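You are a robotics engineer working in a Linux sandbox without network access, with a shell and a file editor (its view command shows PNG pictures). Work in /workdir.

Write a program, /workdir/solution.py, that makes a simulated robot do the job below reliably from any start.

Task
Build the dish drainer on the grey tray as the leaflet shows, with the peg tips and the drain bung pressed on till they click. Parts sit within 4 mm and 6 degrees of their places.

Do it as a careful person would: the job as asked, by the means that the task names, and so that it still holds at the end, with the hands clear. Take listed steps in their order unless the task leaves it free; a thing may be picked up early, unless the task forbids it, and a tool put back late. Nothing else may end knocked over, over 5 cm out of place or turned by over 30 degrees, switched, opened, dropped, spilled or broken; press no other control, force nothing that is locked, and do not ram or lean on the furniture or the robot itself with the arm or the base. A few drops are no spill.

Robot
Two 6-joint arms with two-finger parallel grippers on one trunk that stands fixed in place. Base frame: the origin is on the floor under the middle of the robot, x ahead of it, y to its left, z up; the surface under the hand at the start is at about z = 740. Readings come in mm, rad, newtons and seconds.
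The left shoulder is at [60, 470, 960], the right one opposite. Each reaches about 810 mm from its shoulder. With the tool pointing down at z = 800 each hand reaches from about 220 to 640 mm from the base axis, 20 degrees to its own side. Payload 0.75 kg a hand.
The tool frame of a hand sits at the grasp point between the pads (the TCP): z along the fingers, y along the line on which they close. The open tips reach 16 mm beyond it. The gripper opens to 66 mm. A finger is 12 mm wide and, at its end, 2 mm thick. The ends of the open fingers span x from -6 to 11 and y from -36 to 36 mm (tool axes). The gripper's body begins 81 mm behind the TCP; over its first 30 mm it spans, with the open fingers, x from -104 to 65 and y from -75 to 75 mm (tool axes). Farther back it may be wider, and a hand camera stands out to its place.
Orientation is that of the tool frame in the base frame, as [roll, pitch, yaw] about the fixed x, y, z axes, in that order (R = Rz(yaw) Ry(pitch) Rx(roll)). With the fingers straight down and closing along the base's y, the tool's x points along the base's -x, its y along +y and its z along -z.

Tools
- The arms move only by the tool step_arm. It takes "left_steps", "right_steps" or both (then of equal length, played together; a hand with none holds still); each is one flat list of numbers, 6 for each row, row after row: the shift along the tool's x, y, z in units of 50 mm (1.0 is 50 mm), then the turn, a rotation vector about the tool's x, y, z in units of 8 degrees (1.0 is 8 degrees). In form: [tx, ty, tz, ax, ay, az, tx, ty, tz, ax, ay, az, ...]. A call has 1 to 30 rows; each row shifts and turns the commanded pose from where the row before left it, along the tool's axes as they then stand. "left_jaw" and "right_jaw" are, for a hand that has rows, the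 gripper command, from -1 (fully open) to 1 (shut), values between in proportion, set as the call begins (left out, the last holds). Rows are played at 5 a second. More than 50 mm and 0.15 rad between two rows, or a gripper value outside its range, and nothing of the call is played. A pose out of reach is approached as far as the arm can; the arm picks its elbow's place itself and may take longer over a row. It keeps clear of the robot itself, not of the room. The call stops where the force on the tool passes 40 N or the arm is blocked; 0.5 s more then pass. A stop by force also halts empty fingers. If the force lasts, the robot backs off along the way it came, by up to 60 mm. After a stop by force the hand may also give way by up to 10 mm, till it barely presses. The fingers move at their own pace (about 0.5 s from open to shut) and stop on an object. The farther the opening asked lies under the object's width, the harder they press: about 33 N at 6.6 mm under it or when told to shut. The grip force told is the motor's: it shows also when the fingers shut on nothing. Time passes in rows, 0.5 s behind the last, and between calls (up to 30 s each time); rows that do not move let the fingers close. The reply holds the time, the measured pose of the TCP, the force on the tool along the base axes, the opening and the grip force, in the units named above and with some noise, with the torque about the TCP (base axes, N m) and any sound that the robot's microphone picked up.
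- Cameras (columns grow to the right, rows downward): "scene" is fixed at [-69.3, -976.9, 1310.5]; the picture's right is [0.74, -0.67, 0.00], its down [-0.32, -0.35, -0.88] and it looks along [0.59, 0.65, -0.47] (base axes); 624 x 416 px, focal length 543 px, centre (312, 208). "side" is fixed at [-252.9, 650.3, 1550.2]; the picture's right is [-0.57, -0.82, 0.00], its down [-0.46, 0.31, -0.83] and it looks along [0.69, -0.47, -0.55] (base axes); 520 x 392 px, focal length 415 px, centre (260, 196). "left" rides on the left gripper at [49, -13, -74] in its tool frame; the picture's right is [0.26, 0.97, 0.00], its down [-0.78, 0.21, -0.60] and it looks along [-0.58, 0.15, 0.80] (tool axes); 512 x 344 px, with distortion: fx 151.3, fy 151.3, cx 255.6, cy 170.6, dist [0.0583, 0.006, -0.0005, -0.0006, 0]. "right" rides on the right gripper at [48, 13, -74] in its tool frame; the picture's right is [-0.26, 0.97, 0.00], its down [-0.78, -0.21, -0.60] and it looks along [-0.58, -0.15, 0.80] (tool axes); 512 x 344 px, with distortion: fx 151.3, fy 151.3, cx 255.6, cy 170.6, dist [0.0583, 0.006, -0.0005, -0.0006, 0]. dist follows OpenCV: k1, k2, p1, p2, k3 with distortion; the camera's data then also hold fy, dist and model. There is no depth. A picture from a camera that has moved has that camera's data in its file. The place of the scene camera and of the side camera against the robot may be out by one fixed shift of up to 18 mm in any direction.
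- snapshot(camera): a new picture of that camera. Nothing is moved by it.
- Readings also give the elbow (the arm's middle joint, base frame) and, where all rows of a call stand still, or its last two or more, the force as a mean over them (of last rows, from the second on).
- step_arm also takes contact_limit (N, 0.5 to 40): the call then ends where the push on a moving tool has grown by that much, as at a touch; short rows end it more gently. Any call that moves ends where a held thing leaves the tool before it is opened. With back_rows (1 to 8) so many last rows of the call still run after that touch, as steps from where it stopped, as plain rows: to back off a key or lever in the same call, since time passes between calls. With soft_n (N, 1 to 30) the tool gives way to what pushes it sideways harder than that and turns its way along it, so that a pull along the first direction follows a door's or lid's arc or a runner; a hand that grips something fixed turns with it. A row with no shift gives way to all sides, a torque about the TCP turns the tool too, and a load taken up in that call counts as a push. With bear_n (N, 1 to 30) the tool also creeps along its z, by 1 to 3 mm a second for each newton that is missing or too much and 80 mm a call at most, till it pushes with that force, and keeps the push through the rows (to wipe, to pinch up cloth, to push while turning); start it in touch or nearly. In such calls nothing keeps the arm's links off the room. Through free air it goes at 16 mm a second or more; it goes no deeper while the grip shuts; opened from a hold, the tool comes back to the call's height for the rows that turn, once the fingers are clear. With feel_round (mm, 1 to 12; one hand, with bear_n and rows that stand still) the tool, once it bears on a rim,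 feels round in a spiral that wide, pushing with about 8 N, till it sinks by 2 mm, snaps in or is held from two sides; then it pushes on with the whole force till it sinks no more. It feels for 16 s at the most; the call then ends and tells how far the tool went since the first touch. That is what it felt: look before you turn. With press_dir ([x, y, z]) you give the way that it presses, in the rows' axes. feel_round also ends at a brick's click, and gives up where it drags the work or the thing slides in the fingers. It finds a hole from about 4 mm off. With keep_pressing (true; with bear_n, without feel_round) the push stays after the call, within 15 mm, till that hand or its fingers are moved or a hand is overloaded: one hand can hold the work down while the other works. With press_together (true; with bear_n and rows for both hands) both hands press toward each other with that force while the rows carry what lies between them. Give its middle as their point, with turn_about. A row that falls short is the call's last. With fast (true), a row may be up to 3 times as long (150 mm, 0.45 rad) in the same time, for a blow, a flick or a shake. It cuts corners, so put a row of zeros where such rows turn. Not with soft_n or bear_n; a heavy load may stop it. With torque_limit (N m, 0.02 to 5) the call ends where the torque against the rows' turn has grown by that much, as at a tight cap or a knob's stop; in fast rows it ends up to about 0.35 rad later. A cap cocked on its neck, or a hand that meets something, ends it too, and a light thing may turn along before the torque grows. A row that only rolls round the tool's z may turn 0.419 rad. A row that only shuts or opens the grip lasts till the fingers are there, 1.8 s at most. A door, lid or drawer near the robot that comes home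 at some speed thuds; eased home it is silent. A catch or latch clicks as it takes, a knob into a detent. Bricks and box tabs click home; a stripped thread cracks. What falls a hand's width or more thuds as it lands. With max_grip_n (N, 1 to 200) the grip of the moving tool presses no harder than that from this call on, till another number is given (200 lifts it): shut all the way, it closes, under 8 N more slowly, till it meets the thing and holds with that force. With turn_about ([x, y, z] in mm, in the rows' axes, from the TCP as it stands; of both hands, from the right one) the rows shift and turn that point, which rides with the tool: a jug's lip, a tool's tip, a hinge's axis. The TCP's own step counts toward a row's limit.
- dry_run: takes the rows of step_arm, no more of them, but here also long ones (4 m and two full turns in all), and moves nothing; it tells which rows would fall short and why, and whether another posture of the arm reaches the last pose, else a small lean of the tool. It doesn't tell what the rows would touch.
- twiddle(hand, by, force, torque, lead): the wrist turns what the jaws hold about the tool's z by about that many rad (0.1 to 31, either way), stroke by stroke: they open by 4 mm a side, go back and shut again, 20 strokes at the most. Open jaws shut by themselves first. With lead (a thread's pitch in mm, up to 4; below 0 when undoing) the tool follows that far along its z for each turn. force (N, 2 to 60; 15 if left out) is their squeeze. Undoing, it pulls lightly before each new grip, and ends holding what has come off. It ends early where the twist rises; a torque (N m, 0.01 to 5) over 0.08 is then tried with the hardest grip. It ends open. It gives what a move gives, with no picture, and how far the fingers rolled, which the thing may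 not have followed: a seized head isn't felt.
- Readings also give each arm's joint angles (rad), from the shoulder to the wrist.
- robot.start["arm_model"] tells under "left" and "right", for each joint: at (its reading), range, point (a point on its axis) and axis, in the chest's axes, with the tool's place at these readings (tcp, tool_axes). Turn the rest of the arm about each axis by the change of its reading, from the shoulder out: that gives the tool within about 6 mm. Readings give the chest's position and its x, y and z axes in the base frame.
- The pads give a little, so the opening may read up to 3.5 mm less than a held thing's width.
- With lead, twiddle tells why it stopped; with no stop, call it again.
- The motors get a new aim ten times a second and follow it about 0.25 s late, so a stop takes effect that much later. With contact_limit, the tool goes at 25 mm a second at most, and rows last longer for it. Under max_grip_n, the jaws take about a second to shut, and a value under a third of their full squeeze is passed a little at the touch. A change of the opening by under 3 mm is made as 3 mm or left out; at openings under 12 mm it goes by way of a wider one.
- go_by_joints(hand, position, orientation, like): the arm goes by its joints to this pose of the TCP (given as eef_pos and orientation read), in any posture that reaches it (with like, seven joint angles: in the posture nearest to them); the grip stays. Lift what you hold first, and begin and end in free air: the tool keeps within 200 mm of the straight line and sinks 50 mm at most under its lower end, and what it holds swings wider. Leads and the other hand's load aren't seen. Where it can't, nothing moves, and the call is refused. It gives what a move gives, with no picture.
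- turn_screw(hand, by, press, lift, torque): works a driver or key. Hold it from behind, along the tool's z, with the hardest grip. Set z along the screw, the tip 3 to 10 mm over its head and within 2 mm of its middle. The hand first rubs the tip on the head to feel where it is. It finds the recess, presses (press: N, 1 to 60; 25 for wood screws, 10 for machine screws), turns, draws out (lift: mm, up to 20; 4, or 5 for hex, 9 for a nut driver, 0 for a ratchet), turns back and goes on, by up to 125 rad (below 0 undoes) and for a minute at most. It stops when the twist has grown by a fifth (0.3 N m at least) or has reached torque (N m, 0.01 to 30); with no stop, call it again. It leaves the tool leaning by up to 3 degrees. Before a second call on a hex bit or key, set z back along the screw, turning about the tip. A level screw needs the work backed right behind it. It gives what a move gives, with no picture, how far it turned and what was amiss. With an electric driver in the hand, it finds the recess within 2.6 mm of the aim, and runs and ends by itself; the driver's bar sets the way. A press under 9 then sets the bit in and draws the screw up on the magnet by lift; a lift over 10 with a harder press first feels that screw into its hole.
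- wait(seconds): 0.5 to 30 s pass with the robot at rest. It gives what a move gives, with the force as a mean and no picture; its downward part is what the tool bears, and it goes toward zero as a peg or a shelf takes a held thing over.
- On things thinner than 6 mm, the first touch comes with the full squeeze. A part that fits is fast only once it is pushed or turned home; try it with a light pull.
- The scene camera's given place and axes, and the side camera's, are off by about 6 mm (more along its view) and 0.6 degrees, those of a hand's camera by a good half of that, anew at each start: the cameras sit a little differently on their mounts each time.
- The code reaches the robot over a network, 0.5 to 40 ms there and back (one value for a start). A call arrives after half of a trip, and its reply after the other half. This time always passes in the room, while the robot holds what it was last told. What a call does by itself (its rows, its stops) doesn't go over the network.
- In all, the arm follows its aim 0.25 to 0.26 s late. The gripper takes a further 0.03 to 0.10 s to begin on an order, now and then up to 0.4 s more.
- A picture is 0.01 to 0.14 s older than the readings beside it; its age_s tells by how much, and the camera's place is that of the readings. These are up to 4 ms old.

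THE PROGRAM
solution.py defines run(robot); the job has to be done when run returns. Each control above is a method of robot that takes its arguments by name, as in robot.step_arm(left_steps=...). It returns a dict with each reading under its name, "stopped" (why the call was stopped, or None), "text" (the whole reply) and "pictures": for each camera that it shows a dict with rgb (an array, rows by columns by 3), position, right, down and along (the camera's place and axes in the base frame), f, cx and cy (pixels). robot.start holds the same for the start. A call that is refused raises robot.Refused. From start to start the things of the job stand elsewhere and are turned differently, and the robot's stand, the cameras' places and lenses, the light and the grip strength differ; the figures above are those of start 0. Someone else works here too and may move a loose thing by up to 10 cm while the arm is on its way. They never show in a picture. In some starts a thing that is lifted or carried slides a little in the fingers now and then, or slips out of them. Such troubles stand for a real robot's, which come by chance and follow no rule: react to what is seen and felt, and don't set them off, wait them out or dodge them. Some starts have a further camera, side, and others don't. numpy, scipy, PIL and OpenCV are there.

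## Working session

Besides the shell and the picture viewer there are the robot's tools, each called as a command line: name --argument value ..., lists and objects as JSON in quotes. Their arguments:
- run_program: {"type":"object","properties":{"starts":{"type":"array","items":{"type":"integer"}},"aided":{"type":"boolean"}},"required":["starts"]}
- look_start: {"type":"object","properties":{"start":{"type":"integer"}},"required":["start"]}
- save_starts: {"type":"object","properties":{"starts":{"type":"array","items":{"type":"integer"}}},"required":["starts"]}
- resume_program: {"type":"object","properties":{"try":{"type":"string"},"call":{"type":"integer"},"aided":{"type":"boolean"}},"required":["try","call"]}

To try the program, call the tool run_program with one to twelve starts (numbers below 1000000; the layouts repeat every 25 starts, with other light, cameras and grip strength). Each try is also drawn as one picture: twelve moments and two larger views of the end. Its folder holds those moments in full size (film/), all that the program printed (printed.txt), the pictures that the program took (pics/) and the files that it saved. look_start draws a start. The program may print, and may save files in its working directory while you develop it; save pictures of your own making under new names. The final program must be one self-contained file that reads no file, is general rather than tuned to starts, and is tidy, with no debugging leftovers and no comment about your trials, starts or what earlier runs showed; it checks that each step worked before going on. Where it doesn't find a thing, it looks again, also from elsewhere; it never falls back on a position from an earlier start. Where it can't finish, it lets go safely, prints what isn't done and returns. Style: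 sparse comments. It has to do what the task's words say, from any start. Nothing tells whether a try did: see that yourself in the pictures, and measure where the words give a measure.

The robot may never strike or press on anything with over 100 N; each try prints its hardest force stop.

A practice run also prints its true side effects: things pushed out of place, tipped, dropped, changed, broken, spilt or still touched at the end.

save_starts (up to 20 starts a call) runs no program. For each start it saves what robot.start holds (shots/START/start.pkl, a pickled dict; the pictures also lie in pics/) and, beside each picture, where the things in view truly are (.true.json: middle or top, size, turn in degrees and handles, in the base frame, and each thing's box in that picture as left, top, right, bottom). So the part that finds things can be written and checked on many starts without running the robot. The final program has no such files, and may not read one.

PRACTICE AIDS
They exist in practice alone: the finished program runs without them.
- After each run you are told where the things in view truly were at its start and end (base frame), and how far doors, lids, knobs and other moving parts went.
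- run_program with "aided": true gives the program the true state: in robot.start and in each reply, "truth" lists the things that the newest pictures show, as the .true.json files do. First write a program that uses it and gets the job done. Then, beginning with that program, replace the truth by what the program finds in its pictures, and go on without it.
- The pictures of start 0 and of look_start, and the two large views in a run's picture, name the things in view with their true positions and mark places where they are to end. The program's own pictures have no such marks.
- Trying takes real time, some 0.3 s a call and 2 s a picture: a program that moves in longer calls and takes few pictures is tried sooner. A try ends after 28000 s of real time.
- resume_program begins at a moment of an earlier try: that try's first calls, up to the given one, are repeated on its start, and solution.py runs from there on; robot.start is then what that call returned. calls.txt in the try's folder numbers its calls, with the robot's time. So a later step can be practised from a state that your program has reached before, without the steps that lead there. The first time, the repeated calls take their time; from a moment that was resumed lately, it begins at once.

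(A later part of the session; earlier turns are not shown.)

```bash
cd /workdir; cat dev/src/a_* dev/src/b_*
```

```text
"""Builds the dish drainer: rails, hoops, pegs, tips, bung, cup and strainer, in the leaflet's order.

The hand cameras are matched against models of the parts. One filter keeps the poses of all things
and the errors of both arms, so every grasp and fit is aimed by what the last picture showed.
Lengths are in mm and angles in rad.
"""
import copy
import functools
import itertools
from types import SimpleNamespace

import cv2
import numpy as np
from scipy.spatial import ConvexHull
from scipy.spatial.transform import Rotation

EX, EY, EZ = np.eye(3)
DEG = np.pi / 180
TABLE_Z, MAT_Z = 740.0, 750.0
inv, norm = np.linalg.inv, np.linalg.norm


def unit(v):
    return v / np.maximum(norm(v, axis=-1, keepdims=True), 1e-9)


def dot(a, b):
    return np.einsum('...i,...i->...', a, b)


def pose(p=(0, 0, 0), turn=(0, 0, 0)):
    """Poses from positions and rotation vectors, single or stacked."""
    p, turn = np.broadcast_arrays(np.asarray(p, float), np.asarray(turn, float))
    T = np.zeros(p.shape[:-1] + (4, 4))
    T[..., :3, :3] = cv2.Rodrigues(turn.copy())[0] if p.ndim == 1 else Rotation.from_rotvec(turn.copy()).as_matrix()
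    T[..., :3, 3] = p
    T[..., 3, 3] = 1
    return T


def from_axes(p, *axes):
    T = pose(p)
    u, _, v = np.linalg.svd(np.column_stack(axes))
    T[:3, :3] = u @ v
    return T


def spin(turn, about=(0, 0, 0)):
    return pose(about, turn) @ pose(-np.asarray(about, float))


def rotvec(T):
    return Rotation.from_matrix(T[..., :3, :3]).as_rotvec()


def carry(T, points):
    return points @ np.swapaxes(T[..., :3, :3], -1, -2) + (T[..., None, :3, 3] if T.ndim > 2 else T[:3, 3])


def offset(a, b):
    """The shift and the turn that lead from pose a to pose b."""
    return b[:3, 3] - a[:3, 3], rotvec(b @ inv(a))


def blend(a, b, share):
    shift, turn = offset(a, b)
    return pose(shift * share) @ spin(turn * share, a[:3, 3]) @ a


def screw(axes, through):
    """Twists (velocity at the origin, then spin) of unit turns about the axes, as columns."""
    return np.vstack([np.cross(through, axes).T, axes.T])
FULL = 2 * np.pi
ANY, BRIGHT, DARK, WARM, COOL, GREEN, RED = range(7)
TINTS = np.array([[0, 0, 0], [1, 1, 1], [-1, -1, -1], [3, 1, -4], [-1, -2, 3], [-3, 3, 0], [3, -3, 0]], np.float32) / 3


class Shape:
    """The edges of a thing that show in a picture, and the solids that hide what lies behind it.

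    A mark is a point on an edge: place, direction, the two faces' normals, radius (on a rod's outline),
    length, and how the inside differs in colour across a crease and across the outline.
    """

    def __init__(self, tint):
        self.tint, self.marks, self.rods = tint, np.zeros((0, 16)), np.zeros((0, 7))
        self.hulls, self.corners, self.probes = [], [], np.zeros((0, 4))

    @property
    def middle(self):
        return (self.probes[:, :3].min(0) + self.probes[:, :3].max(0)) / 2

    @property
    def size(self):
        return np.ptp(self.probes[:, :3], axis=0).max()

    def probe(self, a, b, radius, spacing):
        """Balls along a line, by which the thing's distance from others is taken."""
        points = np.linspace(a, b, int(norm(b - a) / spacing) + 2)
        self.probes = np.unique(np.vstack([self.probes, np.c_[points, np.full(len(points), radius)].round(2)]), axis=0)

    def mark(self, points, along, face, other, radius, length, crease, outline):
        columns = [np.broadcast_to(v, points.shape) for v in (points, along, face, other)]
        rest = np.tile([radius, length, crease, self.tint if outline is None else outline], (len(points), 1))
        self.marks = np.vstack([self.marks, np.hstack(columns + [rest])])

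    def line(self, a, b, face, other, count, crease=ANY, outline=None):
        a, b = np.array(a, float), np.array(b, float)
        along = unit(np.cross(face, other))
        share = (np.arange(count)[:, None] + 0.5) / count
        self.mark(a + (b - a) * share, along, face, other, 0, norm(b - a) / count, crease, outline)

    def ring(self, centre, radius, count, up=1, wall=1, crease=BRIGHT, outline=None, arc=(0, 2 * np.pi)):
        """A round edge of a face that looks up or down; its wall looks outward (1) or inward (-1)."""
        angle = arc[0] + (np.arange(count) + 0.5) / count * (arc[1] - arc[0])
        out = np.c_[np.cos(angle), np.sin(angle), np.zeros(count)]
        other = out if wall > 0 else EZ * up
        self.mark(centre + radius * out, np.cross(EZ * up, out * wall), EZ * up, other, 0,
                  radius * (arc[1] - arc[0]) / count, crease, outline)

    def rod(self, a, b, radius, count, outline=None):
        a, b = np.array(a, float), np.array(b, float)
        self.rods = np.vstack([self.rods, np.r_[a, b, radius]])
        if radius < 6.5 and norm(b - a) > 8:
            self.probe(a + unit(b - a) * radius, b - unit(b - a) * radius, radius, 5)
        else:
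            for angle in np.linspace(0, FULL, int(radius / 2) + 5, endpoint=False):
                out = radius * np.array([np.cos(angle), np.sin(angle), 0])
                self.probe(a + out, b + out, 0, 20)
        for side in (1, -1) if count else ():
            points = a + (b - a) * (np.arange(count)[:, None] + 0.5) / count
            self.mark(points, side * unit(b - a), 0, 0, radius, norm(b - a) / count, ANY, outline)

    def hull(self, corners, spacing=20):
        corners = np.array(corners, float)
        planes = np.unique(ConvexHull(corners).equations.round(4), axis=0)
        self.corners.append(corners)
        self.hulls.append(planes)
        touching = np.abs(corners @ planes[:, :3].T + planes[:, 3]) < 0.05
        for i, j in itertools.combinations(range(len(corners)), 2):
            if (touching[i] & touching[j]).sum() > 1:
                self.probe(corners[i], corners[j], 0, spacing)

    def box(self, low, high, counts):
        self.hull(list(itertools.product(*zip(low, high))))
        for (i, j, k), si, sj in itertools.product(((2, 1, 0), (2, 0, 1), (0, 1, 2)), (0, 1), (0, 1)):
            a = np.array(low, float)
            a[i], a[j] = (low, high)[si][i], (low, high)[sj][j]
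            b = a.copy()
            b[k] = high[k]
            self.line(a, b, np.eye(3)[i] * (2 * si - 1), np.eye(3)[j] * (2 * sj - 1), counts[k],
                      BRIGHT if i == 2 and si else ANY)

    def rounded(self, low, high, radius, z, counts, **style):
        (x0, y0), (x1, y1) = np.add(low, radius), np.subtract(high, radius)
        corners = np.array([(x1, y1, z), (x0, y1, z), (x0, y0, z), (x1, y0, z)], float)
        for i, out in enumerate((EY, -EX, -EY, EX)):
            self.ring(corners[i], radius, 4, arc=(i * np.pi / 2, (i + 1) * np.pi / 2), **style)
            self.line(corners[i] + out * radius, corners[(i + 1) % 4] + out * radius, EZ, out, counts[i % 2], **style)


class D:
    floor, rim_z, rim_x, rim_y, rim_r = 5, 15, 160, 110, 17.4
    pin_r, pin_top, pin_z, pin_h = 4.2, 3, 17, 22
    hx, hy0, hy1, hp, py, pp = -36, -76, 20, 104, 80, 118
    ring_x, ring_y, ring_r, ring_ri, ring_z = 118, -58, 32.2, 28.7, 18
    boss_x, boss_y, boss_r, boss_ri, boss_z = 122, 28, 8, 4, 13.3
    pinhole, hole, peghole = 4.63, 3.2, 6.2
    ho_x0, ho_x1, ho_y, ho_z = -147.4, 64.8, 104, 22
    mat_x0, mat_x1, mat_y0, mat_y1 = -250.3, 77.5, -749, 129.5
    hoop_w, hoop_z, hoop_c, hoop_r = 48, 88, 23.3, 3
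    peg_r, peg_top = 6, 5.2
    tip_r, tip_z, tip_r1, tip_r2, tip_ri, peg_h = 10, 11.4, 10, 8, 6.3, 117.3
    cup_ri, str_t, str_r, knob_r, knob_z, knob_z2 = 25, 4, 3.9, 8.1, 78.7, 87.6
    bung_r, bung_z, bung_r2, bung_h, bung_ri = 12, 11, 5.9, 21.2, 8.3
    fax, faz, fbx, fbz, ffx, ffy, fox, foy, fay = 4.7, 16.4, -4.7, 14.7, -29.4, 7.6, 16.8, 24.3, 2.3


def tray_shape():
    s = Shape(COOL)
    s.rounded((-D.rim_x, -D.rim_y), (D.rim_x, D.rim_y), D.rim_r, D.rim_z, (50, 34), crease=BRIGHT)
    s.hull(list(itertools.product((-156, 156), (-106, 106), (0, D.floor))))
    pins = [(D.hx + g * D.hp, y) for g in (-1, 1) for y in (D.hy0, D.hy1)] + [(g * D.pp, D.py) for g in (-1, 1)]
    for x, y in pins:
        s.rod((x, y, D.floor), (x, y, D.pin_z), D.pin_r, 5, ANY)
        s.ring((x, y, D.pin_h), D.pin_top, 10, outline=BRIGHT)
    s.ring((D.ring_x, D.ring_y, D.ring_z), D.ring_r, 60, outline=BRIGHT)
    s.ring((D.ring_x, D.ring_y, D.ring_z), D.ring_ri, 56, wall=-1)
    s.ring((D.boss_x, D.boss_y, D.boss_z), D.boss_r, 20, outline=BRIGHT)
    s.ring((D.boss_x, D.boss_y, D.boss_z), D.boss_ri, 12, wall=-1)
    s.probes = np.vstack([s.probes, s.marks[:, :4] * [1, 1, 1, 0]])
    return s


def rail_shape(length, width, height, holes):
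    s = Shape(WARM)
    s.box((-length / 2, -width / 2, 0), (length / 2, width / 2, height), (50, 5, 4))
    for x, radius in holes:
        s.ring((x, 0, height), radius, 14, wall=-1)
    return s


def bench_shape(mat, holder):
    """The green mat, the packing block on it, or both; from the middle of the hoops."""
    s = Shape(WARM)
    if mat:
        s.rounded((D.mat_x0, D.mat_y0), (D.mat_x1, D.mat_y1), 15, 0, (55, 145), crease=BRIGHT, outline=GREEN)
    if holder:
        s.box((D.ho_x0, -D.ho_y, 0), (D.ho_x1, D.ho_y, D.ho_z), (40, 40, 4))
    return s


def hoop_shape():
    s = Shape(ANY)
    bend = [(D.hoop_w - D.hoop_c * (1 - np.cos(a)), D.hoop_z - D.hoop_c * (1 - np.sin(a))) for a in np.linspace(0, np.pi / 2, 5)]
    half = [(D.hoop_w, 0)] + bend
    path = half + [(-x, z) for x, z in half[::-1]]
    for (x0, z0), (x1, z1) in zip(path, path[1:]):
        s.rod((x0, 0, z0), (x1, 0, z1), D.hoop_r, 24 if np.hypot(x1 - x0, z1 - z0) > 20 else 4)
    for x in (-D.hoop_w, D.hoop_w):
        s.ring((x, 0, 0), D.hoop_r, 8, up=-1, crease=ANY)
    return s


def stack_shape(tint, *steps):
    """A round thing from its steps: bottom, top, and the radius at each of the two."""
    s = Shape(tint)
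    for z0, z1, r0, r1 in steps:
        count, inner = int(r0 * 1.2) + 16, ANY if z0 else None
        s.rod((0, 0, z0), (0, 0, z1), (r0 + r1) / 2, int((z1 - z0) / 3) + 1, inner)
        s.ring((0, 0, z0), r0, count, up=-1, crease=ANY, outline=inner)
        s.ring((0, 0, z1), r1, count, outline=inner)
    return s


def finger_shape(side):
    """From the pad's plane; it looks toward -y if side is 1."""
    s, flip = Shape(DARK), np.array([1, side, 1])
    tip, heel, back, knee = np.array([(D.fax, 0, D.faz), (D.fbx, 0, D.fbz), (D.ffx, D.ffy, -60), (D.fox, D.foy, -38)]) * flip
    thick = EY * side * D.fay
    s.hull([tip, heel, back, knee, tip + thick, heel + thick, flip * (18.7, 5.7, -40), flip * (-20, 25, -60)])
    s.hull([flip * (x, y, z) for x, z in ((18.7, -39), (25, -44), (27.5, -51), (25, -58), (19.5, -61), (-19, -60)) for y in (6, 24)])
    s.hull([flip * c for c in itertools.product((-20, 19.5), (7, 25), (-81, -60))])
    for a, b, out, count in ((tip + thick, blend_points(tip + thick, knee, 0.55), EY * side + EX, 16), (tip, heel, EZ, 4),
                             (heel, blend_points(heel, back, 0.85), -EX - EY * side, 20)):
        eye = np.array([48, -side * 20, -74]) - a
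        along = unit(b - a) * np.sign(np.cross(b - a, eye) @ out)
        s.mark(a + (b - a) * (np.arange(count)[:, None] + 0.5) / count, along, unit(eye), unit(eye), 0, norm(b - a) / count, DARK, DARK)
    return s


def blocks_shape(spacing, *blocks):
    s = Shape(ANY)
    for spans in blocks:
        s.hull(list(itertools.product(*spans)), spacing)
    return s


def room_shape():
    """The table, the mat and the leaflet, from the middle of the hoops."""
    s = blocks_shape(1e4, ((-330, 600), (-1200, 1200), (-60, TABLE_Z - MAT_Z)), ((D.mat_x0, D.mat_x1), (D.mat_y0, D.mat_y1), (-20, 0)))
    s.hull([(x, y, z) for x, z in ((115, -10), (400, -10), (255, 280), (400, 280)) for y in (-480, 50)], 1e4)
    return s


def blend_points(a, b, share):
    return a + (b - a) * share


def make_shapes():
    cup = stack_shape(COOL, (0, 72, 28, 28))
    cup.ring((0, 0, 72), D.cup_ri, 40, wall=-1)
    tip = stack_shape(RED, (0, D.tip_z, D.tip_r, D.tip_r), (D.tip_z, 16, D.tip_r1, D.tip_r2))
    tip.ring((0, 0, 0), D.tip_ri, 20, up=-1, wall=-1)
    bung = stack_shape(DARK, (0, D.bung_z, D.bung_r, D.bung_r), (D.bung_z, D.bung_h, D.bung_r2, D.bung_r2))
    bung.ring((0, 0, 0), D.bung_ri, 20, up=-1, wall=-1)
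    return {
        'bench': bench_shape(True, True), 'mat': bench_shape(True, False), 'holder': bench_shape(False, True),
        'tray': tray_shape(), 'hoop': hoop_shape(), 'cup': cup, 'tip': tip, 'bung': bung,
        'hoop rail': rail_shape(230, 22, 22, [(x, D.hole) for x in range(-85, 86, 34)] + [(x, D.pinhole) for x in (-D.hp, D.hp)]),
        'peg rail': rail_shape(260, 26, 24, [(x, D.peghole) for x in (-85, 0, 85)] + [(x, D.pinhole) for x in (-D.pp, D.pp)]),
        'peg': stack_shape(ANY, (0, D.peg_h, D.peg_r, D.peg_r)),
        'strainer': stack_shape(ANY, (0, D.str_t, 24, 24), (D.str_t, D.knob_z, D.str_r, D.str_r), (D.knob_z, D.knob_z2, D.knob_r, D.knob_r)),
        'finger+': finger_shape(1), 'finger-': finger_shape(-1), 'room': room_shape(),
        'stand': blocks_shape(1e4, ((-200, 195), (-660, 660), (600, 840))),
        'forearm': blocks_shape(40, ((-42, 42), (-45, 45), (-30, 300))),
        'palm': blocks_shape(25, ((-36, 27), (-78, 78), (-120, -79)), ((-110, -30), (-28, 28), (-160, -100)),
                             ((20, 68), (-32, 32), (-100, -65)), ((-42, 42), (-45, 45), (-245, -120)))}


SHAPES = make_shapes()


def placed(kind, T, margin=0):
    return SimpleNamespace(T=T, shape=SHAPES[kind], margin=margin)


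def hand_parts(opening, T=np.eye(4), margin=0):
    return [placed(kind, T @ pose(EY * side * opening / 2), margin) for kind, side in (('palm', 0), ('finger+', 1), ('finger-', -1))]
```

```bash
cd /workdir; cat dev/src/c_*
```

```text
SWELL = 0.3  # pixels by which blur and light can make a thing look stouter or slimmer
USUAL = {'mat': 0.78, 'holder': 0.72, 'tray': 0.66, 'hoop rail': 0.78, 'peg rail': 0.78, 'hoop': 0.54, 'peg': 0.58,
         'tip': 0.72, 'bung': 0.6, 'cup': 0.7, 'strainer': 0.6, 'finger+': 0.8, 'finger-': 0.8}


def outline(marks, eye):
    """Where the marks lie as seen from the eye, their outward directions, their tints and if they face it."""
    points, along, radius = marks[:, :3], marks[:, 3:6], marks[:, 12]
    sight = eye[..., None, :] - points
    first, second = (dot(unit(sight), marks[:, k:k + 3]) > 0.04 for k in (6, 9))
    across = sight - along * dot(sight, along)[..., None]
    lean = np.minimum(radius / np.maximum(norm(across, axis=-1), 1e-6), 1)[..., None]
    points = points + radius[:, None] * (unit(across) * lean + np.cross(along, unit(across)) * np.sqrt(1 - lean ** 2))
    along = np.where((first | (radius > 0))[..., None], along, -along)
    tint = np.where(first & second, marks[:, 14], marks[:, 15]).astype(int)
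    return points, along, tint, first | second | ((radius > 0) & (lean[..., 0] < 0.85))


def hidden(eye, points, things):
    """Which points have a solid between them and the eye."""
    far = norm(points - eye, axis=1)
    rays = (points - eye) / far[:, None]
    result = np.zeros(len(points), bool)
    rods = [np.zeros((0, 8))]
    if not len(points):
        return result
    for thing in things:
        T, grow = thing.T, thing.margin
        for planes in thing.shape.hulls:
            normals = planes[:, :3] @ T[:3, :3].T
            height = normals @ (eye - T[:3, 3]) + planes[:, 3] - grow
            rate = rays @ normals.T + 1e-9
            enter = np.where(rate < 0, -height / rate, 0).max(1)
            result |= (enter < np.where(rate > 0, -height / rate, 1e9).min(1)) & (enter < far - 0.5)
        own = thing.shape.rods
        rods.append(np.c_[carry(T, own[:, :3]), carry(T, own[:, 3:6]), own[:, 6] + grow, np.full(len(own), grow)])
    rods = np.vstack(rods)
    length, axis = norm(rods[:, 3:6] - rods[:, :3], axis=1), unit(rods[:, 3:6] - rods[:, :3])
    height = dot(eye - rods[:, :3], axis)
    aside = eye - rods[:, :3] - axis * height[:, None]
    rate, b = rays @ axis.T + 1e-9, rays @ aside.T
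    a = 1 - rate * rate + 1e-9
    root = b * b - a * (dot(aside, aside) - rods[:, 6] ** 2)
    i, j = np.nonzero(root > 0)
    a, b, root = a[i, j], b[i, j], np.sqrt(root[i, j])
    ends = np.array([-rods[j, 7] - height[j], length[j] + rods[j, 7] - height[j]]) / rate[i, j]
    enter, leave = np.maximum((-b - root) / a, ends.min(0)), np.minimum((root - b) / a, ends.max(0))
    result[i[(enter < leave) & (leave > 0) & (enter < far[i] - 0.5)]] = True
    return result


def edge_strength(change, tint):
    """From 0 to 1: how much a relative change of colour, going outward, is like the expected edge."""
    grey = change.mean(-1)
    size = np.sqrt(grey ** 2 + 2 * ((change - grey[..., None]) ** 2).sum(-1))
    agrees = np.clip(0.5 - dot(change, TINTS[tint]) / (0.25 * size + 0.004), 0.1, 1)
    return size ** 2 / (size ** 2 + 0.035 ** 2) * np.where(tint == ANY, 0.8, agrees)


class View:
    """One picture; its camera is a frame of the map."""

    def __init__(self, picture, camera):
        self.camera, self.rgb = camera, picture['rgb']
        self.focal = np.array([picture['f'], picture.get('fy', picture['f'])])
        self.centre = np.array([picture['cx'], picture['cy']])
        self.lens = np.array(picture.get('dist', np.zeros(5)), float)
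        self.image = cv2.GaussianBlur(self.rgb.astype(np.float32), (0, 0), 0.55)
        self.size = np.array(self.rgb.shape[1::-1])
        self.slopes, self.fingers, self.blockers = {}, [], []

    def frozen(self):
        """The same picture, with the camera and the fingers fixed where they are now."""
        result = copy.copy(self)
        result.camera = SimpleNamespace(T=self.camera.T, twists=lambda: 0)
        result.fingers = [placed(finger.kind, finger.T, finger.margin) for finger in self.fingers]
        result.clear = np.zeros(self.rgb.shape[:2], np.uint8)
        result.clear[3:-3, 3:-3] = 1
        for finger in self.fingers:
            for corners in finger.shape.corners:
                points = carry(inv(self.camera.T) @ finger.T, (corners[:, None] + corners).reshape(-1, 3) / 2)
                outline_pixels = cv2.convexHull(self.project(points[points[:, 2] > 5]).clip(-999, 999).astype(np.int32))
                cv2.fillConvexPoly(result.clear, outline_pixels, 0)
        result.clear = cv2.erode(result.clear, np.ones((7, 7), np.uint8))
        return result

    def project(self, points):
        """Pixels of points given in the camera's frame."""
        depth = np.maximum(points[..., 2], 1e-3)
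        x, y = np.clip(points[..., 0] / depth, -4, 4), np.clip(points[..., 1] / depth, -4, 4)
        r = x * x + y * y
        k1, k2, p1, p2, _ = self.lens
        gain = 1 + r * (k1 + r * k2) + 2 * p1 * y + 2 * p2 * x
        return np.stack([x * gain + p2 * r, y * gain + p1 * r], -1) * self.focal + self.centre

    def rays(self, pixels):
        matrix = np.array([[self.focal[0], 0, self.centre[0]], [0, self.focal[1], self.centre[1]], [0, 0, 1]])
        flat = cv2.undistortPoints(np.asarray(pixels, float).reshape(-1, 1, 2), matrix, self.lens)[:, 0]
        return np.c_[flat, np.ones(len(flat))] @ self.camera.T[:3, :3].T

    def trace(self, marks, relative):
        """Marks of a thing at poses relative to the camera: points, pixels, outward normals, weights and tints."""
        eye = -dot(np.swapaxes(relative[..., :3, :3], -1, -2), relative[..., None, :3, 3])
        points, along, tint, facing = outline(marks, eye)
        seen = carry(relative, points)
        pixels = self.project(seen)
        step = (self.project(carry(relative, points + along * 0.1)) - pixels) * 10
        inside = (pixels > 2).all(-1) & (pixels < self.size - 3).all(-1) & (seen[..., 2] > 8)
        weight = np.minimum(norm(step, axis=-1) * marks[:, 13] / 3, 1) * (facing & inside)
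        return seen, pixels, unit(step)[..., ::-1] * [-1, 1], weight, tint

    def nearest_edges(self, pixels, normals, tint, spread):
        """For each mark: how far outward the likeliest edge lies, and its strength."""
        reach = np.ceil(2.5 * spread.max()) + 1
        steps = np.arange(-reach, reach + 0.1, 0.5)
        grid = pixels[:, None] + normals[:, None] * steps[:, None]
        sideways = (normals[:, ::-1] * [-0.9, 0.9])[:, None]
        profile = sum(cv2.remap(self.image, (grid + k * sideways).astype(np.float32), None, cv2.INTER_CUBIC,
                                borderMode=cv2.BORDER_REPLICATE) for k in (-1, 0, 1)) / 3
        change, steps = profile[:, 2:] - profile[:, :-2], steps[1:-1]
        size = norm(change, axis=-1)
        worth = edge_strength(change / (profile[:, 1:-1] + 40), tint[:, None])
        worth[:, 1:-1] *= (size[:, 1:-1] >= size[:, :-2]) & (size[:, 1:-1] > size[:, 2:])
        best = np.argmax((worth * np.exp(-0.5 * (steps / spread[:, None]) ** 2))[:, 1:-1], axis=1) + 1
        rows = np.arange(len(best))
        a, b, c = (size[rows, best + k] for k in (-1, 0, 1))
        return steps[best] + 0.25 * np.clip((a - c) / np.minimum(a - 2 * b + c, -1e-6), -1, 1), worth[rows, best]

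    def response(self, pixels, normals, tint, blur):
        """Edge strength right at the pixels, in the picture blurred so far."""
        if blur not in self.slopes:
            soft = cv2.GaussianBlur(np.log(self.image + 40), (0, 0), blur)
            self.slopes[blur] = [cv2.Sobel(soft, cv2.CV_32F, i, 1 - i, ksize=1) * (0.2 + 0.25 * blur) for i in (1, 0)]
        gx, gy = (cv2.remap(g, pixels.astype(np.float32), None, cv2.INTER_LINEAR) for g in self.slopes[blur])
        nx, ny = normals[..., :1].astype(np.float32), normals[..., 1:].astype(np.float32)
        across, along = gx * nx + gy * ny, gx * ny - gy * nx
        straight = dot(across, across) / (dot(across, across) + 4 * dot(along, along) + 1e-9)
        return edge_strength(across, tint) * straight

    def votes(self, kind, T, shifts, blur):
        """The summed edge strength of a thing at pose T, for each shift, and how much of it showed."""
        back, shape = inv(self.camera.T), SHAPES[kind]
        seen, pixels, normals, weight, tint = self.trace(shape.marks[::2], back @ T)
        shown = (weight > 0) & ~hidden(0 * EZ, seen, [placed(kind, back @ T, -0.3)])
        shown[shown] = self.clear[tuple(pixels[shown].astype(int).T[::-1])]
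        if not shown.any():
            return np.zeros(len(shifts)), 0
        centre = carry(T, shape.middle)
        moves = self.project(carry(back, centre + shifts)) - self.project(carry(back, centre))
        return self.response(pixels[shown] + moves[:, None], normals[shown], tint[shown], blur) @ weight[shown], weight[shown].sum()


class Frame:
    """A pose in a parent frame, with six error states in the map: shifts and turns about a pivot."""
    shape, margin = None, -0.3

    def __init__(self, chart, parent, local, sigma):
        self.chart, self.states = chart, chart.allot(6)
        self.attach(parent, local, sigma)

    def attach(self, parent, local, sigma, pivot=None):
        self.parent, self.local = parent, local
        self.pivot = np.zeros(3) if pivot is None else carry(inv(local), np.asarray(pivot, float))
        self.chart.reset(self.states, sigma)

    @property
    def T(self):
        return self.local if self.parent is None else self.parent.T @ self.local

    def twists(self):
        """The frame's twist in the world for each state of the map."""
        if self.parent is None:
            result, axes = np.zeros((6, len(self.chart.cov))), np.eye(3)
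        else:
            result, axes = self.parent.twists(), self.parent.T[:3, :3].T
        result[:3, self.states[:3]] = axes.T
        result[:, self.states[3:]] = screw(axes, carry(self.T, self.pivot))
        return result

    def correct(self, change):
        self.local = pose(change[:3]) @ spin(change[3:], carry(self.local, self.pivot)) @ self.local

    def loosen(self, sigma):
        self.chart.cov[self.states, self.states] += np.square(sigma)


class Thing(Frame):
    def __init__(self, chart, kind, parent, local, sigma):
        super().__init__(chart, parent, local, sigma)
        self.kind, self.shape = kind, SHAPES[kind]
        self.match = self.shown = 0
        self.lost = False
        chart.things.append(self)


class Chart:
    """The map: frames, their joint covariance, and how a picture corrects them."""

    def __init__(self):
        self.cov, self.owners, self.things = np.zeros((0, 0)), [], []
        self.random = np.random.default_rng(0)

    def allot(self, count):
        first = len(self.cov)
        self.cov = np.pad(self.cov, (0, count))
        return np.arange(first, first + count)

    def reset(self, states, sigma):
        self.cov[states, :] = self.cov[:, states] = 0
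        self.cov[states, states] = np.square(sigma)

    def shift(self, change):
        for owner in self.owners + self.things:
            owner.correct(change[owner.states])

    def save(self):
        return self.cov.copy(), [(owner, dict(vars(owner))) for owner in self.owners + self.things]

    def restore(self, saved):
        self.cov = saved[0].copy()
        for owner, values in saved[1]:
            vars(owner).update(values)

    def register(self, view, things, good=0.85, least=0.62, tries=3):
        """Fits things whose common place in the picture is unsure; keeps the best of some tries, if any will do."""
        before = best = self.save()
        for attempt in range(tries + 1):
            self.restore(before)
            self.fit(view, things, self.search(view, things, 700 * attempt) if attempt else None, (4, 3, 2, 1.5, 1.2, 1, 1))
            if quality(things) > least:
                best, least = self.save(), quality(things) + 0.02
            if least > good:
                break
        self.restore(best)
        return best is not before

    def relative_twists(self, view, thing):
        """How the thing moves in the camera's frame with each state."""
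        back = inv(view.camera.T)
        adjoint = np.kron(np.eye(2), back[:3, :3])
        adjoint[:3, 3:] = np.cross(back[:3, 3], back[:3, :3].T).T
        return adjoint @ (thing.twists() - view.camera.twists())

    def visible(self, view, things):
        """For each thing, the marks that should show."""
        camera = view.camera.T
        traces = [view.trace(t.shape.marks, inv(camera) @ t.T) for t in things]
        points = np.vstack([tr[0][tr[3] > 0] for tr in traces])
        owner = np.concatenate([np.full((tr[3] > 0).sum(), t.margin > 0) for t, tr in zip(things, traces)])
        covered = np.zeros(len(points), bool)
        solid = [t for t in self.things if t.margin < 0 and (t in things or not t.lost)]
        covered[~owner] = hidden(camera[:3, 3], carry(camera, points[~owner]), solid + view.fingers + view.blockers)
        covered[owner] = hidden(camera[:3, 3], carry(camera, points[owner]), solid)
        result, first = {}, 0
        for thing, tr in zip(things, traces):
            marks = thing.shape.marks[tr[3] > 0]
            result[thing], first = marks[~covered[first:first + len(marks)]], first + len(marks)
        return result

    def search(self, view, things, count=1200):
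        """Moves the things together to where their edges agree best, as far as their uncertainty allows."""
        camera = inv(view.camera.T)
        marks = [moved_marks(m, camera @ t.T) for t, m in self.visible(view, things).items()]
        if sum(map(len, marks)) < 12:
            return
        twists = self.relative_twists(view, things[0])
        marks = np.vstack(marks)
        seen, pixels, _, weight, _ = view.trace(marks, np.eye(4))
        if weight.sum() < 3:
            return
        pick = self.random.choice(len(marks), min(160, (weight > 0).sum()), replace=False, p=weight / weight.sum())
        marks, middle = marks[pick], seen[pick].mean(0)
        marks[:, 13] = 100
        twists[:3] += np.cross(twists[3:].T, middle).T
        cov = twists @ self.cov @ twists.T + np.diag([1e-4] * 3 + [1e-9] * 3)
        root = np.linalg.cholesky(cov)

        def place(draws):
            moves = draws @ root.T
            return pose(moves[:, :3] + middle, moves[:, 3:]) @ pose(-middle)

        draws = self.random.normal(size=(count, 6))
        spread = np.median(norm(view.trace(marks, place(draws[:30]))[1] - pixels[pick], axis=-1))
        for blur in (5, 3.5, 2.4, 1.6, 1.1, 0.8, 0.8):
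            if blur > max(0.6 * spread, 1.1):
                continue
            _, at, normals, weight, tint = view.trace(marks, place(draws))
            score = (view.response(at, normals, tint, blur) * (weight > 0)).sum(1) + 0.25 * (weight == 0).sum(1)
            best = draws[np.argsort(0.004 * dot(draws, draws) - score / len(marks))[:count // 40]]
            parents = best[self.random.integers(len(best), size=(2, count // 2))]
            draws = parents[0] + self.random.normal(size=(count // 2, 1)) * 0.25 * (parents[1] - parents[0])
            draws += self.random.normal(size=draws.shape) * self.random.uniform(0.2, 1.5, (len(draws), 1)) * min(blur / spread, 0.6)
            draws[:len(best)] = best
        moved = self.cov @ twists.T @ np.linalg.solve(cov, root @ best[0])
        self.shift(moved)
        return moved

    def fit(self, view, things=None, moved=None, spreads=(2.5, 2, 1.5, 1.2, 1, 1), keep=True):
        """Corrects the map by the picture's edges. Each thing is told how much of it showed and matched."""
        things = self.things if things is None else things
        size = len(self.cov)
        moved = np.zeros(size) if moved is None else moved
        for turn, spread in enumerate(spreads):
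            if turn in (0, len(spreads) - 2):
                for thing in things:
                    thing.match = thing.shown = 0
                shown = {t: m for t, m in self.visible(view, things).items() if len(m) > 5}
                twists = {t: self.relative_twists(view, t) for t in shown}
                if not shown:
                    return
            camera = inv(view.camera.T)
            traces = [view.trace(m, camera @ t.T) for t, m in shown.items()]
            seen, pixels, normals, weight, tint = (np.concatenate(x) for x in zip(*traces))
            gap, strength = view.nearest_edges(pixels, normals, tint, np.full(len(pixels), spread))
            push = np.stack([dot(view.project(seen + e * 0.05) - pixels, normals) / 0.05 for e in np.eye(3)], 1)
            rows = np.hstack([push, np.cross(seen, push)])
            ends = np.cumsum([0] + [len(m) for m in shown.values()])
            change = np.zeros(size)
            for _ in range(2):
                info, pull = np.zeros((size, size)), np.zeros(size)
                for thing, a, b in zip(shown, ends, ends[1:]):
                    J, A, w = rows[a:b], twists[thing], weight[a:b]
                    miss = gap[a:b] - J @ (A @ change)
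                    thing.shown, ways = w.sum(), w[:, None] * shown[thing][:, 3:6] ** 2
                    ways *= (ways.sum(0) + 3) ** -0.5
                    thing.match = (strength[a:b] * np.exp(-(miss / 0.9) ** 2)) @ ways.sum(1) / max(ways.sum(), 1e-6)
                    w = w * strength[a:b] / (1 + (miss / (0.7 * spread)) ** 2) ** 2 / 0.8 ** 2
                    weighted = (J - w @ J / (w.sum() + SWELL ** -2)).T * w
                    own = weighted @ J
                    slack = np.hstack([np.eye(6, 3) * 0.15, screw(np.eye(3), seen[a:b].mean(0)) * 0.001])
                    damp = inv(np.eye(6) + own @ slack @ slack.T)
                    info += A.T @ (damp @ own) @ A
                    pull += A.T @ (damp @ weighted @ gap[a:b])
                after = np.linalg.solve(np.eye(size) + self.cov @ info, self.cov)
                change = after @ (pull + info @ moved) - moved
            self.shift(change)
            moved = moved + change
        if keep:
            self.cov = (after + after.T) / 2
        return moved


def moved_marks(marks, T):
    result = marks.copy()
    result[:, :3] = carry(T, marks[:, :3])
    result[:, 3:12] = (marks[:, 3:12].reshape(-1, 3, 3) @ T[:3, :3].T).reshape(-1, 9)
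    return result


def quality(things):
    """How well the things matched, where 1 is usual."""
    return sum(t.match * t.shown / USUAL[t.kind] for t in things) / (sum(t.shown for t in things) + 3)
```

```bash
cd /workdir; cat dev/src/d_* dev/src/e_* dev/src/f_* dev/src/g_*
```

```text
JOINTS = [0, 1, 3, 4, 5, 6]


def about(axis, angle):
    """Stacked turns about the y axis (1) or the z axis (2)."""
    T = np.zeros(np.shape(angle) + (4, 4)) + np.eye(4)
    i, j = (axis + 1) % 3, (axis + 2) % 3
    T[..., i, i] = T[..., j, j] = np.cos(angle)
    T[..., j, i] = np.sin(angle)
    T[..., i, j] = -T[..., j, i]
    return T


def read_pose(reply, hand):
    return pose(reply[hand + '_eef_pos'], Rotation.from_euler('xyz', reply[hand + '_orientation']).as_rotvec())


class Links:
    """An arm's geometry. Its joints turn about z, y, y, z, y and z."""

    def __init__(self, start, hand):
        model = start['arm_model'][hand]
        at, axes, limits, points = (np.array(model[key])[JOINTS] for key in ('at', 'axis', 'range', 'point'))
        shoulder, elbow, wrist = points[[1, 2, 4]]
        self.signs = np.sign([axes[0, 2], 1, 1, axes[3] @ (wrist - elbow), 1, axes[5] @ (model['tcp'] - wrist)])
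        self.low, self.high = np.sort(limits * self.signs[:, None]).T
        self.shoulder = shoulder + np.round(start['chest position'], -1)
        self.upper = (elbow - shoulder) @ (about(2, at[0] * self.signs[0]) @ about(1, at[1]))[:3, :3] * [1, 0, 1]
        self.fore, self.palm = norm(wrist - elbow), norm(model['tcp'] - wrist)
        self.steps = pose([self.shoulder, 0 * EZ, self.upper, EZ * self.fore, 0 * EZ, 0 * EZ])

    def chain(self, q):
        """The frames of the six joints and of the tool."""
        frames = [np.eye(4)]
        for i, axis in enumerate((2, 1, 1, 2, 1, 2)):
            frames.append(frames[-1] @ self.steps[i] @ about(axis, q[..., i]))
        return np.stack(frames[1:] + [frames[-1] @ pose(EZ * self.palm)], -3)

    def tool(self, q):
        return self.chain(q)[..., 6, :, :]

    def twists(self, q):
        frames = self.chain(q)
        return screw(frames[range(6), :3, (2, 1, 1, 2, 1, 2)], frames[:6, :3, 3])

    def jacobian(self, q):
        """Speed of the TCP and spin of the tool for each joint."""
        result = self.twists(q)
        result[:3] += np.cross(result[3:].T, self.tool(q)[:3, 3]).T
        return result

    def solve(self, T):
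        """Joint angles for tool poses, with the elbow up; the elbow is straight where the arm falls short."""
        way = T[..., :3, 3] - T[..., :3, 2] * self.palm - self.shoulder
        length, kink = norm(self.upper), np.arctan2(self.upper[0], self.upper[2])
        bend = np.arccos(np.clip((dot(way, way) - length ** 2 - self.fore ** 2) / (2 * length * self.fore), -1, 1))
        waist = np.arctan2(way[..., 1], way[..., 0])
        lift = np.arctan2(norm(way[..., :2], axis=-1), way[..., 2]) - kink
        lift = lift - np.arctan2(self.fore * np.sin(bend), length + self.fore * np.cos(bend))
        R = about(1, -lift - bend - kink) @ about(2, -waist) @ T
        return np.stack([waist, lift, bend + kink, np.arctan2(R[..., 1, 2], R[..., 0, 2]),
                         np.arccos(np.clip(R[..., 2, 2], -1, 1)), np.arctan2(R[..., 2, 1], -R[..., 2, 0])], -1)

    def refine(self, q, T):
        """Coarse joint readings, refined by the finer reading of the pose."""
        weight = np.array([10] * 3 + [1500] * 3)
        rows = np.vstack([self.jacobian(q) * weight[:, None], np.eye(6) * 400])
        return q + np.linalg.lstsq(rows, np.r_[np.r_[offset(self.tool(q), T)] * weight, np.zeros(6)], rcond=None)[0]

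    def angles(self, reply, hand):
        return self.refine(np.array(reply[hand + '_joint angles'])[JOINTS] * self.signs, read_pose(reply, hand))

    def weight_torques(self, q):
        """Roughly what the links' weight does at each joint, in N m."""
        frames = self.chain(q)
        points, axes = frames[:, :3, 3], frames[range(6), :3, (2, 1, 1, 2, 1, 2)]
        middles = np.array([points[1] + points[2], points[2] + points[4], 1.2 * points[4] + 0.8 * points[6]]) / 2
        borne = (np.arange(6)[:, None] < [2, 4, 6]) * [0.8, 1.0, 1.0] * 9.81e-3
        return (borne * np.cross(middles - points[:6, None], axes[:, None])[..., 2]).sum(1)
def lying(kind, turn):
    """The pose in which a thing, turned so, touches a surface at height 0."""
    T = pose(turn=turn)
    marks = moved_marks(SHAPES[kind].marks, T)
    lowest = (marks[:, 2] - marks[:, 12] * np.sqrt(1 - np.minimum(marks[:, 5] ** 2, 1))).min()
    middle = (marks[:, :3].min(0) + marks[:, :3].max(0)) / 2
    return pose((-middle[0], -middle[1], -lowest)) @ T


RESTS = {kind: [(lying(kind, EX * tilt * DEG), span) for tilt, span in ways] for kind, ways in {
    'tray': [(0, FULL)], 'hoop rail': [(0, np.pi), (90, np.pi)], 'peg rail': [(0, np.pi), (90, np.pi)],
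    'hoop': [(90, FULL)], 'peg': [(90, np.pi)], 'tip': [(0, 0), (180, 0), (90, FULL)], 'bung': [(0, 0), (180, 0), (90, FULL)],
    'cup': [(0, 0), (90, FULL)], 'strainer': [(0, 0), (100.5, FULL)]}.items()}
RESTS.update(bench=[(pose(), 30 * DEG)], holder=[(lying('holder', 0 * EX), 90 * DEG)])
ROUND = ('tip', 'bung', 'cup', 'strainer')
LEANS = {kind: [(pose(turn=EZ * yaw) @ lying(kind, EX * tilt * DEG), 0.05 * (tilt % 90 > 0))
                for tilt in range(0, 181, 15) for yaw in np.linspace(0, FULL, int(23 * np.sin(tilt * DEG)) + 1, endpoint=False)]
         for kind in ROUND}
CHROMA = (np.eye(3) - 1 / 3) * np.sqrt(2) + 1 / (3 * np.sqrt(3))


def from_above(kind, rest, count):
    """Some of the edges that a thing at rest shows from above: points, outward bearings and tints."""
    marks, eye = SHAPES[kind].marks, np.array([1.0, 2, 1e4])
    points, along, tint, facing = outline(moved_marks(marks, rest), eye)
    shown = facing & (np.abs(along[:, 2]) < 0.5) & ~hidden(eye, points, [placed(kind, rest, -0.3)])
    ways = (shown * np.sqrt(marks[:, 13]))[:, None] * along[:, :2] ** 2
    share = np.cumsum(ways @ ways.sum(0) ** -0.5)
    pick = np.searchsorted(share, (np.arange(count) + 0.5) / count * share[-1])
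    return points[pick], np.arctan2(-along[pick, 0], along[pick, 1]), np.where('rail' in kind, BRIGHT, tint[pick])


class Mosaic:
    """The edges of some frozen views, laid on level planes, in which things are sought."""

    def __init__(self, views, low, high, cell=2.5):
        self.views, self.cell, self.layers, self.guesses = views, cell, {}, {}
        self.grid = np.moveaxis(np.mgrid[low[0]:high[0]:cell, low[1]:high[1]:cell], 0, -1).astype(np.float32)

    def layer(self, z):
        """At each cell: the edges' mean doubled direction, their mean change of colour, and if it was seen."""
        if z not in self.layers:
            points = np.dstack([self.grid, np.full(self.grid.shape[:2], z, np.float32)])
            total, weights = np.zeros(points.shape[:2] + (14,), np.float32), np.zeros(points.shape[:2], np.float32)
            for view in self.views:
                seen = carry(inv(view.camera.T).astype(np.float32), points)
                pixels = view.project(seen).astype(np.float32)
                weight = cv2.remap(view.clear, pixels, None, cv2.INTER_NEAREST) * (seen[..., 2] > 20)
                if not weight.any():
                    continue
                weight = weight / (dot(seen, seen) / (view.focal[0] * (view.camera.T[2, 3] - z)) + 1) ** 3
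                flat = cv2.remap(np.log(view.image + 40) @ CHROMA.astype(np.float32), pixels, None, cv2.INTER_LINEAR)
                flat = cv2.GaussianBlur(flat, (0, 0), 0.6)
                gx, gy = (cv2.Sobel(flat, cv2.CV_32F, i, 1 - i, scale=1 / 8) for i in (0, 1))
                xx, yy = dot(gx, gx)[..., None], dot(gy, gy)[..., None]
                faint, bold = (1 / np.sqrt(xx + yy + floor ** 2) for floor in (0.03, 0.2))
                total += np.dstack([(xx - yy) * faint ** 2, 2 * dot(gx, gy)[..., None] * faint ** 2,
                                    gx * faint, gx * bold, gy * faint, gy * bold]) * weight[..., None]
                weights += weight
            self.layers[z] = total / (weights[..., None] + 1e-9), weights > 0
        return self.layers[z]

    def response(self, z, bearing, tint):
        fields, seen = self.layer(z)
        strength = np.maximum(fields[..., :2] @ np.float32([np.cos(2 * bearing), np.sin(2 * bearing)]), 0)
        colour = unit(TINTS[tint] @ CHROMA)
        slope = fields[..., 2:].reshape(seen.shape + (2, 6))[..., :3 + 3 * (tint == RED)][..., -3:]
        agrees = -np.einsum('...ij,ij->...', slope, np.float32(np.outer([np.cos(bearing), np.sin(bearing)], colour)))
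        strength = np.maximum(agrees, 0) if tint == RED else strength * (0.8 if tint == ANY else np.clip(0.55 + 1.5 * agrees, 0.1, 1))
        return np.where(seen, strength, np.float32(0.12))

    def seek(self, kind, rest, span, floor, count, allowed=1):
        """The likeliest poses of a thing that lies so on a surface at that height, with their scores."""
        points, bearings, tints = from_above(kind, rest, 120 if kind in ('tray', 'bench') else 56)
        radius = norm(points[:, :2], axis=1).max()
        pad, (rows, columns) = int(radius / self.cell) + 2, self.grid.shape[:2]
        heights = np.round((points[:, 2] + floor) / 4) * 4
        best, best_yaw, maps = np.zeros((rows, columns), np.float32), np.zeros((rows, columns), np.float32), {}
        for yaw in np.linspace(-span / 2, span / 2, int(span * radius / self.cell / 1.3) + 1, endpoint=False):
            cells = np.round(carry(pose(turn=EZ * yaw), points)[:, :2] / self.cell).astype(int) + pad
            total = np.zeros((rows, columns), np.float32)
            for (i, j), z, sector, tint in zip(cells, heights, np.round((bearings + yaw) / FULL * 24) % 24, tints):
                if (z, sector, tint) not in maps:
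                    maps[z, sector, tint] = np.pad(self.response(z, sector * FULL / 24, tint), pad, constant_values=0.12)
                total += maps[z, sector, tint][i:i + rows, j:j + columns]
            best_yaw[total > best] = yaw
            np.maximum(best, total, out=best)
        best *= allowed / np.float32(len(points))
        found = []
        for _ in range(count):
            i, j = np.unravel_index(best.argmax(), best.shape)
            found.append((best[i, j], pose((*self.grid[i, j], floor), EZ * best_yaw[i, j]) @ rest))
            near = (self.grid - self.grid[i, j]) @ about(2, best_yaw[i, j])[:2, :2]
            best[(np.abs(near) < np.maximum(np.abs(points[:, :2]).max(0) * 0.6, 12)).all(-1)] = 0
        return found
OFFSETS = np.array([15, 10, 10, 45, 25, 50]) * 1e-3
WANDER = 1.2e-3
SAG = np.array([0, 2.72, 1.45, 12, 10, 0]) * 1e-3
FRICTION, LOAD_FRICTION = np.array([2.7, 6.8, 8.8, 3.4, 5, 2.8]) * 1e-3, np.array([0, 1.58, 0, 0, 0, 0]) * 1e-3
GIVE = np.array([6, 4, 4.4, 40, 25, 60]) * 1e-3
OPEN = 66.0


def camera_pose(picture):
    return from_axes(picture['position'], picture['right'], picture['down'], picture['along'])


def eased(length, step):
    """Shares of a way for rows that start and end gently."""
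    count = int(length / step) + 1 + (length > 0.5 * step) + (length > 2 * step)
    speed = np.minimum(np.minimum(np.arange(count), np.arange(count)[::-1]) + 1, 3)
    return np.cumsum(speed) / speed.sum()


class Arm:
    """An arm as a frame of the map, which holds what has to be added to the joint readings."""

    def __init__(self, world, hand):
        start = world.robot.start
        self.world, self.hand, self.links = world, hand, Links(start, hand)
        self.states, self.errors = world.allot(12), np.zeros(12)
        world.reset(self.states, np.r_[OFFSETS, [WANDER] * 6])
        self.aim = self.reading = self.links.angles(start, hand)
        self.held, self.grip, self.turning, self.trim = None, None, np.zeros(6), np.zeros(6)
        self.mount = inv(read_pose(start, hand)) @ camera_pose(world.picture(hand))
        self.camera = Frame(world, self, self.mount, [3.5] * 3 + [0.008] * 3)
        self.fingers = [Thing(world, kind, self, pose(), [0.1, 0.2, 0.1] + [0.001] * 3) for kind in ('finger+', 'finger-')]
        self.fingers[0].margin = self.fingers[1].margin = 1.5
        self.width = 0
        world.owners += [self, self.camera]
        self.read(start)

    @property
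    def bias(self):
        return self.errors[:6] + self.errors[6:]

    def correct(self, change):
        self.errors = self.errors + change
        self.q = self.reading + self.bias
        self.T = self.links.tool(self.q)
        self.joint_twists = None

    def twists(self):
        if self.joint_twists is None:
            self.joint_twists = np.tile(self.links.twists(self.q), 2)
        result = np.zeros((6, len(self.world.cov)))
        result[:, self.states] = self.joint_twists
        return result

    def turn_to(self, reading):
        """Takes new joint readings; the part of the errors that goes with the posture fades."""
        kept, cov, states = np.exp(-norm(reading - self.reading) / 0.6), self.world.cov, self.states[6:]
        cov[states, :] *= kept
        cov[:, states] *= kept
        cov[states, states] += WANDER ** 2 * (1 - kept ** 2)
        self.reading = reading
        self.correct(np.r_[np.zeros(6), self.errors[6:] * (kept - 1)])

    def read(self, reply):
        self.turn_to(self.links.angles(reply, self.hand))
        for finger, side in zip(self.fingers, (1, -1)):
            finger.local = pose(EY * side * (reply[self.hand + '_width'] - self.width) / 2) @ finger.local
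        self.width = reply[self.hand + '_width']
        self.force = np.array(reply.get(self.hand + '_mean force', reply[self.hand + '_ft_force']))

    def snapshot(self):
        picture = self.world.picture(self.hand)
        self.turn_to(self.links.refine(self.reading, camera_pose(picture) @ inv(self.mount)))
        view = View(picture, self.camera)
        view.reading, view.fingers, view.blockers = self.reading, self.fingers, self.world.other(self).parts(4)
        return view

    def parts(self, margin=0):
        return hand_parts(self.width, self.T, margin) + [placed('forearm', self.links.chain(self.q)[2], margin)]

    def aim_for(self, q, turning):
        """The joint command that brings the arm to q against its sag and its friction."""
        load = self.links.weight_torques(q)
        return q - self.bias - SAG * load + (FRICTION + LOAD_FRICTION * np.abs(load)) * np.tanh(turning / 7e-4)

    def push_for(self, force, at):
        """What to add to the joint command for the arm to press with that force at that point."""
        return GIVE * (self.links.twists(self.q).T @ np.r_[force, np.cross(at, force)]) * 1e-3

    def jump(self, aim):
        """Sets the joint command outright, for short moves that have to be exact."""
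        T = self.links.tool(aim)
        try:
            reply = self.world.call('go_by_joints', hand=self.hand, position=T[:3, 3].tolist(),
                                    orientation=Rotation.from_matrix(T[:3, :3]).as_euler('xyz').tolist(),
                                    like=np.insert(aim * self.links.signs, 2, 0).tolist())
        except self.world.robot.Refused:
            return self.play(np.linspace(self.aim, aim, 4)[[1, 2, 3, 3]])
        self.aim = aim
        return reply

    def anchor(self):
        """Makes the command known again, and lets the arm rest where it is."""
        self.jump(self.aim_for(self.q, np.zeros(6)))

    def settle(self, T, back):
        """Comes to a pose from a little way back, so that every joint ends turning one known way, and learns the miss."""
        q = self.links.solve(T)
        ahead = q - self.links.solve(pose(back) @ T)
        self.turning = np.where(ahead < 0, -1.0, 1.0)
        self.jump(self.aim_for(q - self.turning * np.maximum(np.abs(ahead), 0.003), -self.turning))
        self.advance(T)
        self.trim = np.clip(self.trim + q - self.q, -0.015, 0.015)

    def advance(self, T, extra=0):
        """Goes on the way it settled."""
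        return self.jump(self.aim_for(self.links.solve(T), self.turning) + self.trim + extra)

    def bear_along(self, poses, forces, at):
        """Goes on from a touch through the poses, pressing at a point with a force for each."""
        aims, path = [], self.links.solve(np.array(poses))
        for last, q, force in zip(path, path[1:], forces):
            self.turning = np.where(np.abs(q - last) > 1e-3, np.sign(q - last), self.turning)
            aims.append(self.aim_for(q, self.turning) + self.trim + self.push_for(force, at))
        return self.play(np.array(aims))

    def play(self, aims, opening=None, **options):
        """Sends joint commands as rows; a stop ends it."""
        if opening is not None:
            options[self.hand + '_jaw'] = float(np.clip(1 - 2 * opening / OPEN, -1, 1))
        for first in range(0, len(aims), 30):
            poses = self.links.tool(np.vstack([self.aim, aims[first:first + 30]]))
            steps = inv(poses[:-1]) @ poses[1:]
            rows = np.hstack([steps[:, :3, 3] / 50, rotvec(steps) / (8 * DEG)]).round(6)
            reply = self.world.call('step_arm', **{self.hand + '_steps': rows.ravel().tolist()}, **options)
            self.aim = aims[first:first + 30][-1]
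            if reply['stopped']:
                break
        return reply

    def follow(self, path, opening=None, rest=1, **options):
        """Goes through true joint angles, one row each."""
        aims, last, turning, self.trim = [], self.q, np.zeros(6), np.zeros(6)
        for q in path:
            turning = q - last if (q != last).any() else turning
            aims.append(self.aim_for(q, turning))
            last = q
        return self.play(np.array(aims + aims[-1:] * rest), opening, **options)

    def nearest(self, T):
        """Joint angles for the pose, or for one near it that is within easy reach."""
        way = T[:3, 3] - T[:3, 2] * self.links.palm - self.links.shoulder
        q = self.links.solve(pose(-unit(way) * max(norm(way) - 585, 0)) @ T)
        q[4] = max(q[4], 0.3)
        return q

    def swing(self, start, end, step=34):
        """Joint angles on the straight way between two postures."""
        poses = self.links.tool(start + (end - start) * np.linspace(0, 1, 13)[:, None])
        steps = inv(poses[:-1]) @ poses[1:]
        length = 12 * max(norm(steps[:, :3, 3], axis=1).max(), 300 * norm(rotvec(steps), axis=1).max())
        return list(start + (end - start) * eased(max(length, 150 * np.abs(end - start).max()), step)[:, None])

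    def line(self, start, end, step=20):
        """Joint angles on the straight way between two tool poses."""
        shift, turn = offset(start, end)
        shares = eased(max(norm(shift), 300 * norm(turn)), step)
        return list(self.links.solve(np.array([blend(start, end, share) for share in shares])))
class Solid:
    """Some placed shapes as one body, for telling how far it is from others."""

    def __init__(self, things):
        rods, planes, probes = [np.zeros((0, 7))], [], [np.zeros((0, 4))]
        for thing in things:
            T, shape = thing.T, thing.shape
            rods.append(np.c_[carry(T, shape.rods[:, :3]), carry(T, shape.rods[:, 3:6]), shape.rods[:, 6]])
            planes += [hull @ inv(T) for hull in shape.hulls]
            probes.append(np.c_[carry(T, shape.probes[:, :3]), shape.probes[:, 3]])
        rods, self.probes = np.vstack(rods), np.vstack(probes).astype(np.float32)
        self.centres, self.radii = ((rods[:, :3] + rods[:, 3:6]) / 2).astype(np.float32), rods[:, 6].astype(np.float32)
        self.halves, self.axes = norm(rods[:, :3] - self.centres, axis=1).astype(np.float32), unit(rods[:, :3] - self.centres).astype(np.float32)
        self.planes = np.vstack(planes + [[0, 0, 0, 999]]).astype(np.float32)
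        self.firsts = np.cumsum([0] + [len(hull) for hull in planes])

    def distance(self, points):
        points = points.astype(np.float32)
        result = np.maximum.reduceat(self.planes[:, :3] @ points.T + self.planes[:, 3:], self.firsts).min(0)
        if len(self.radii):
            along = points @ self.axes.T - dot(self.centres, self.axes)
            square = dot(points, points)[:, None] - 2 * points @ self.centres.T + dot(self.centres, self.centres) - along ** 2
            result = np.minimum(result, np.maximum(np.sqrt(np.abs(square)) - self.radii, np.abs(along) - self.halves).min(1))
        return result

    def gap(self, other, T):
        """The distance to another solid that is carried by T."""
        theirs, ours = carry(T, other.probes[:, :3]), self.probes
        ours = ours[((ours[:, :3] > theirs.min(0) - 30) & (ours[:, :3] < theirs.max(0) + 30)).all(1)]
        return min((self.distance(theirs) - other.probes[:, 3]).min(),
                   (other.distance(carry(inv(T), ours[:, :3])) - ours[:, 3]).min(initial=99))
```

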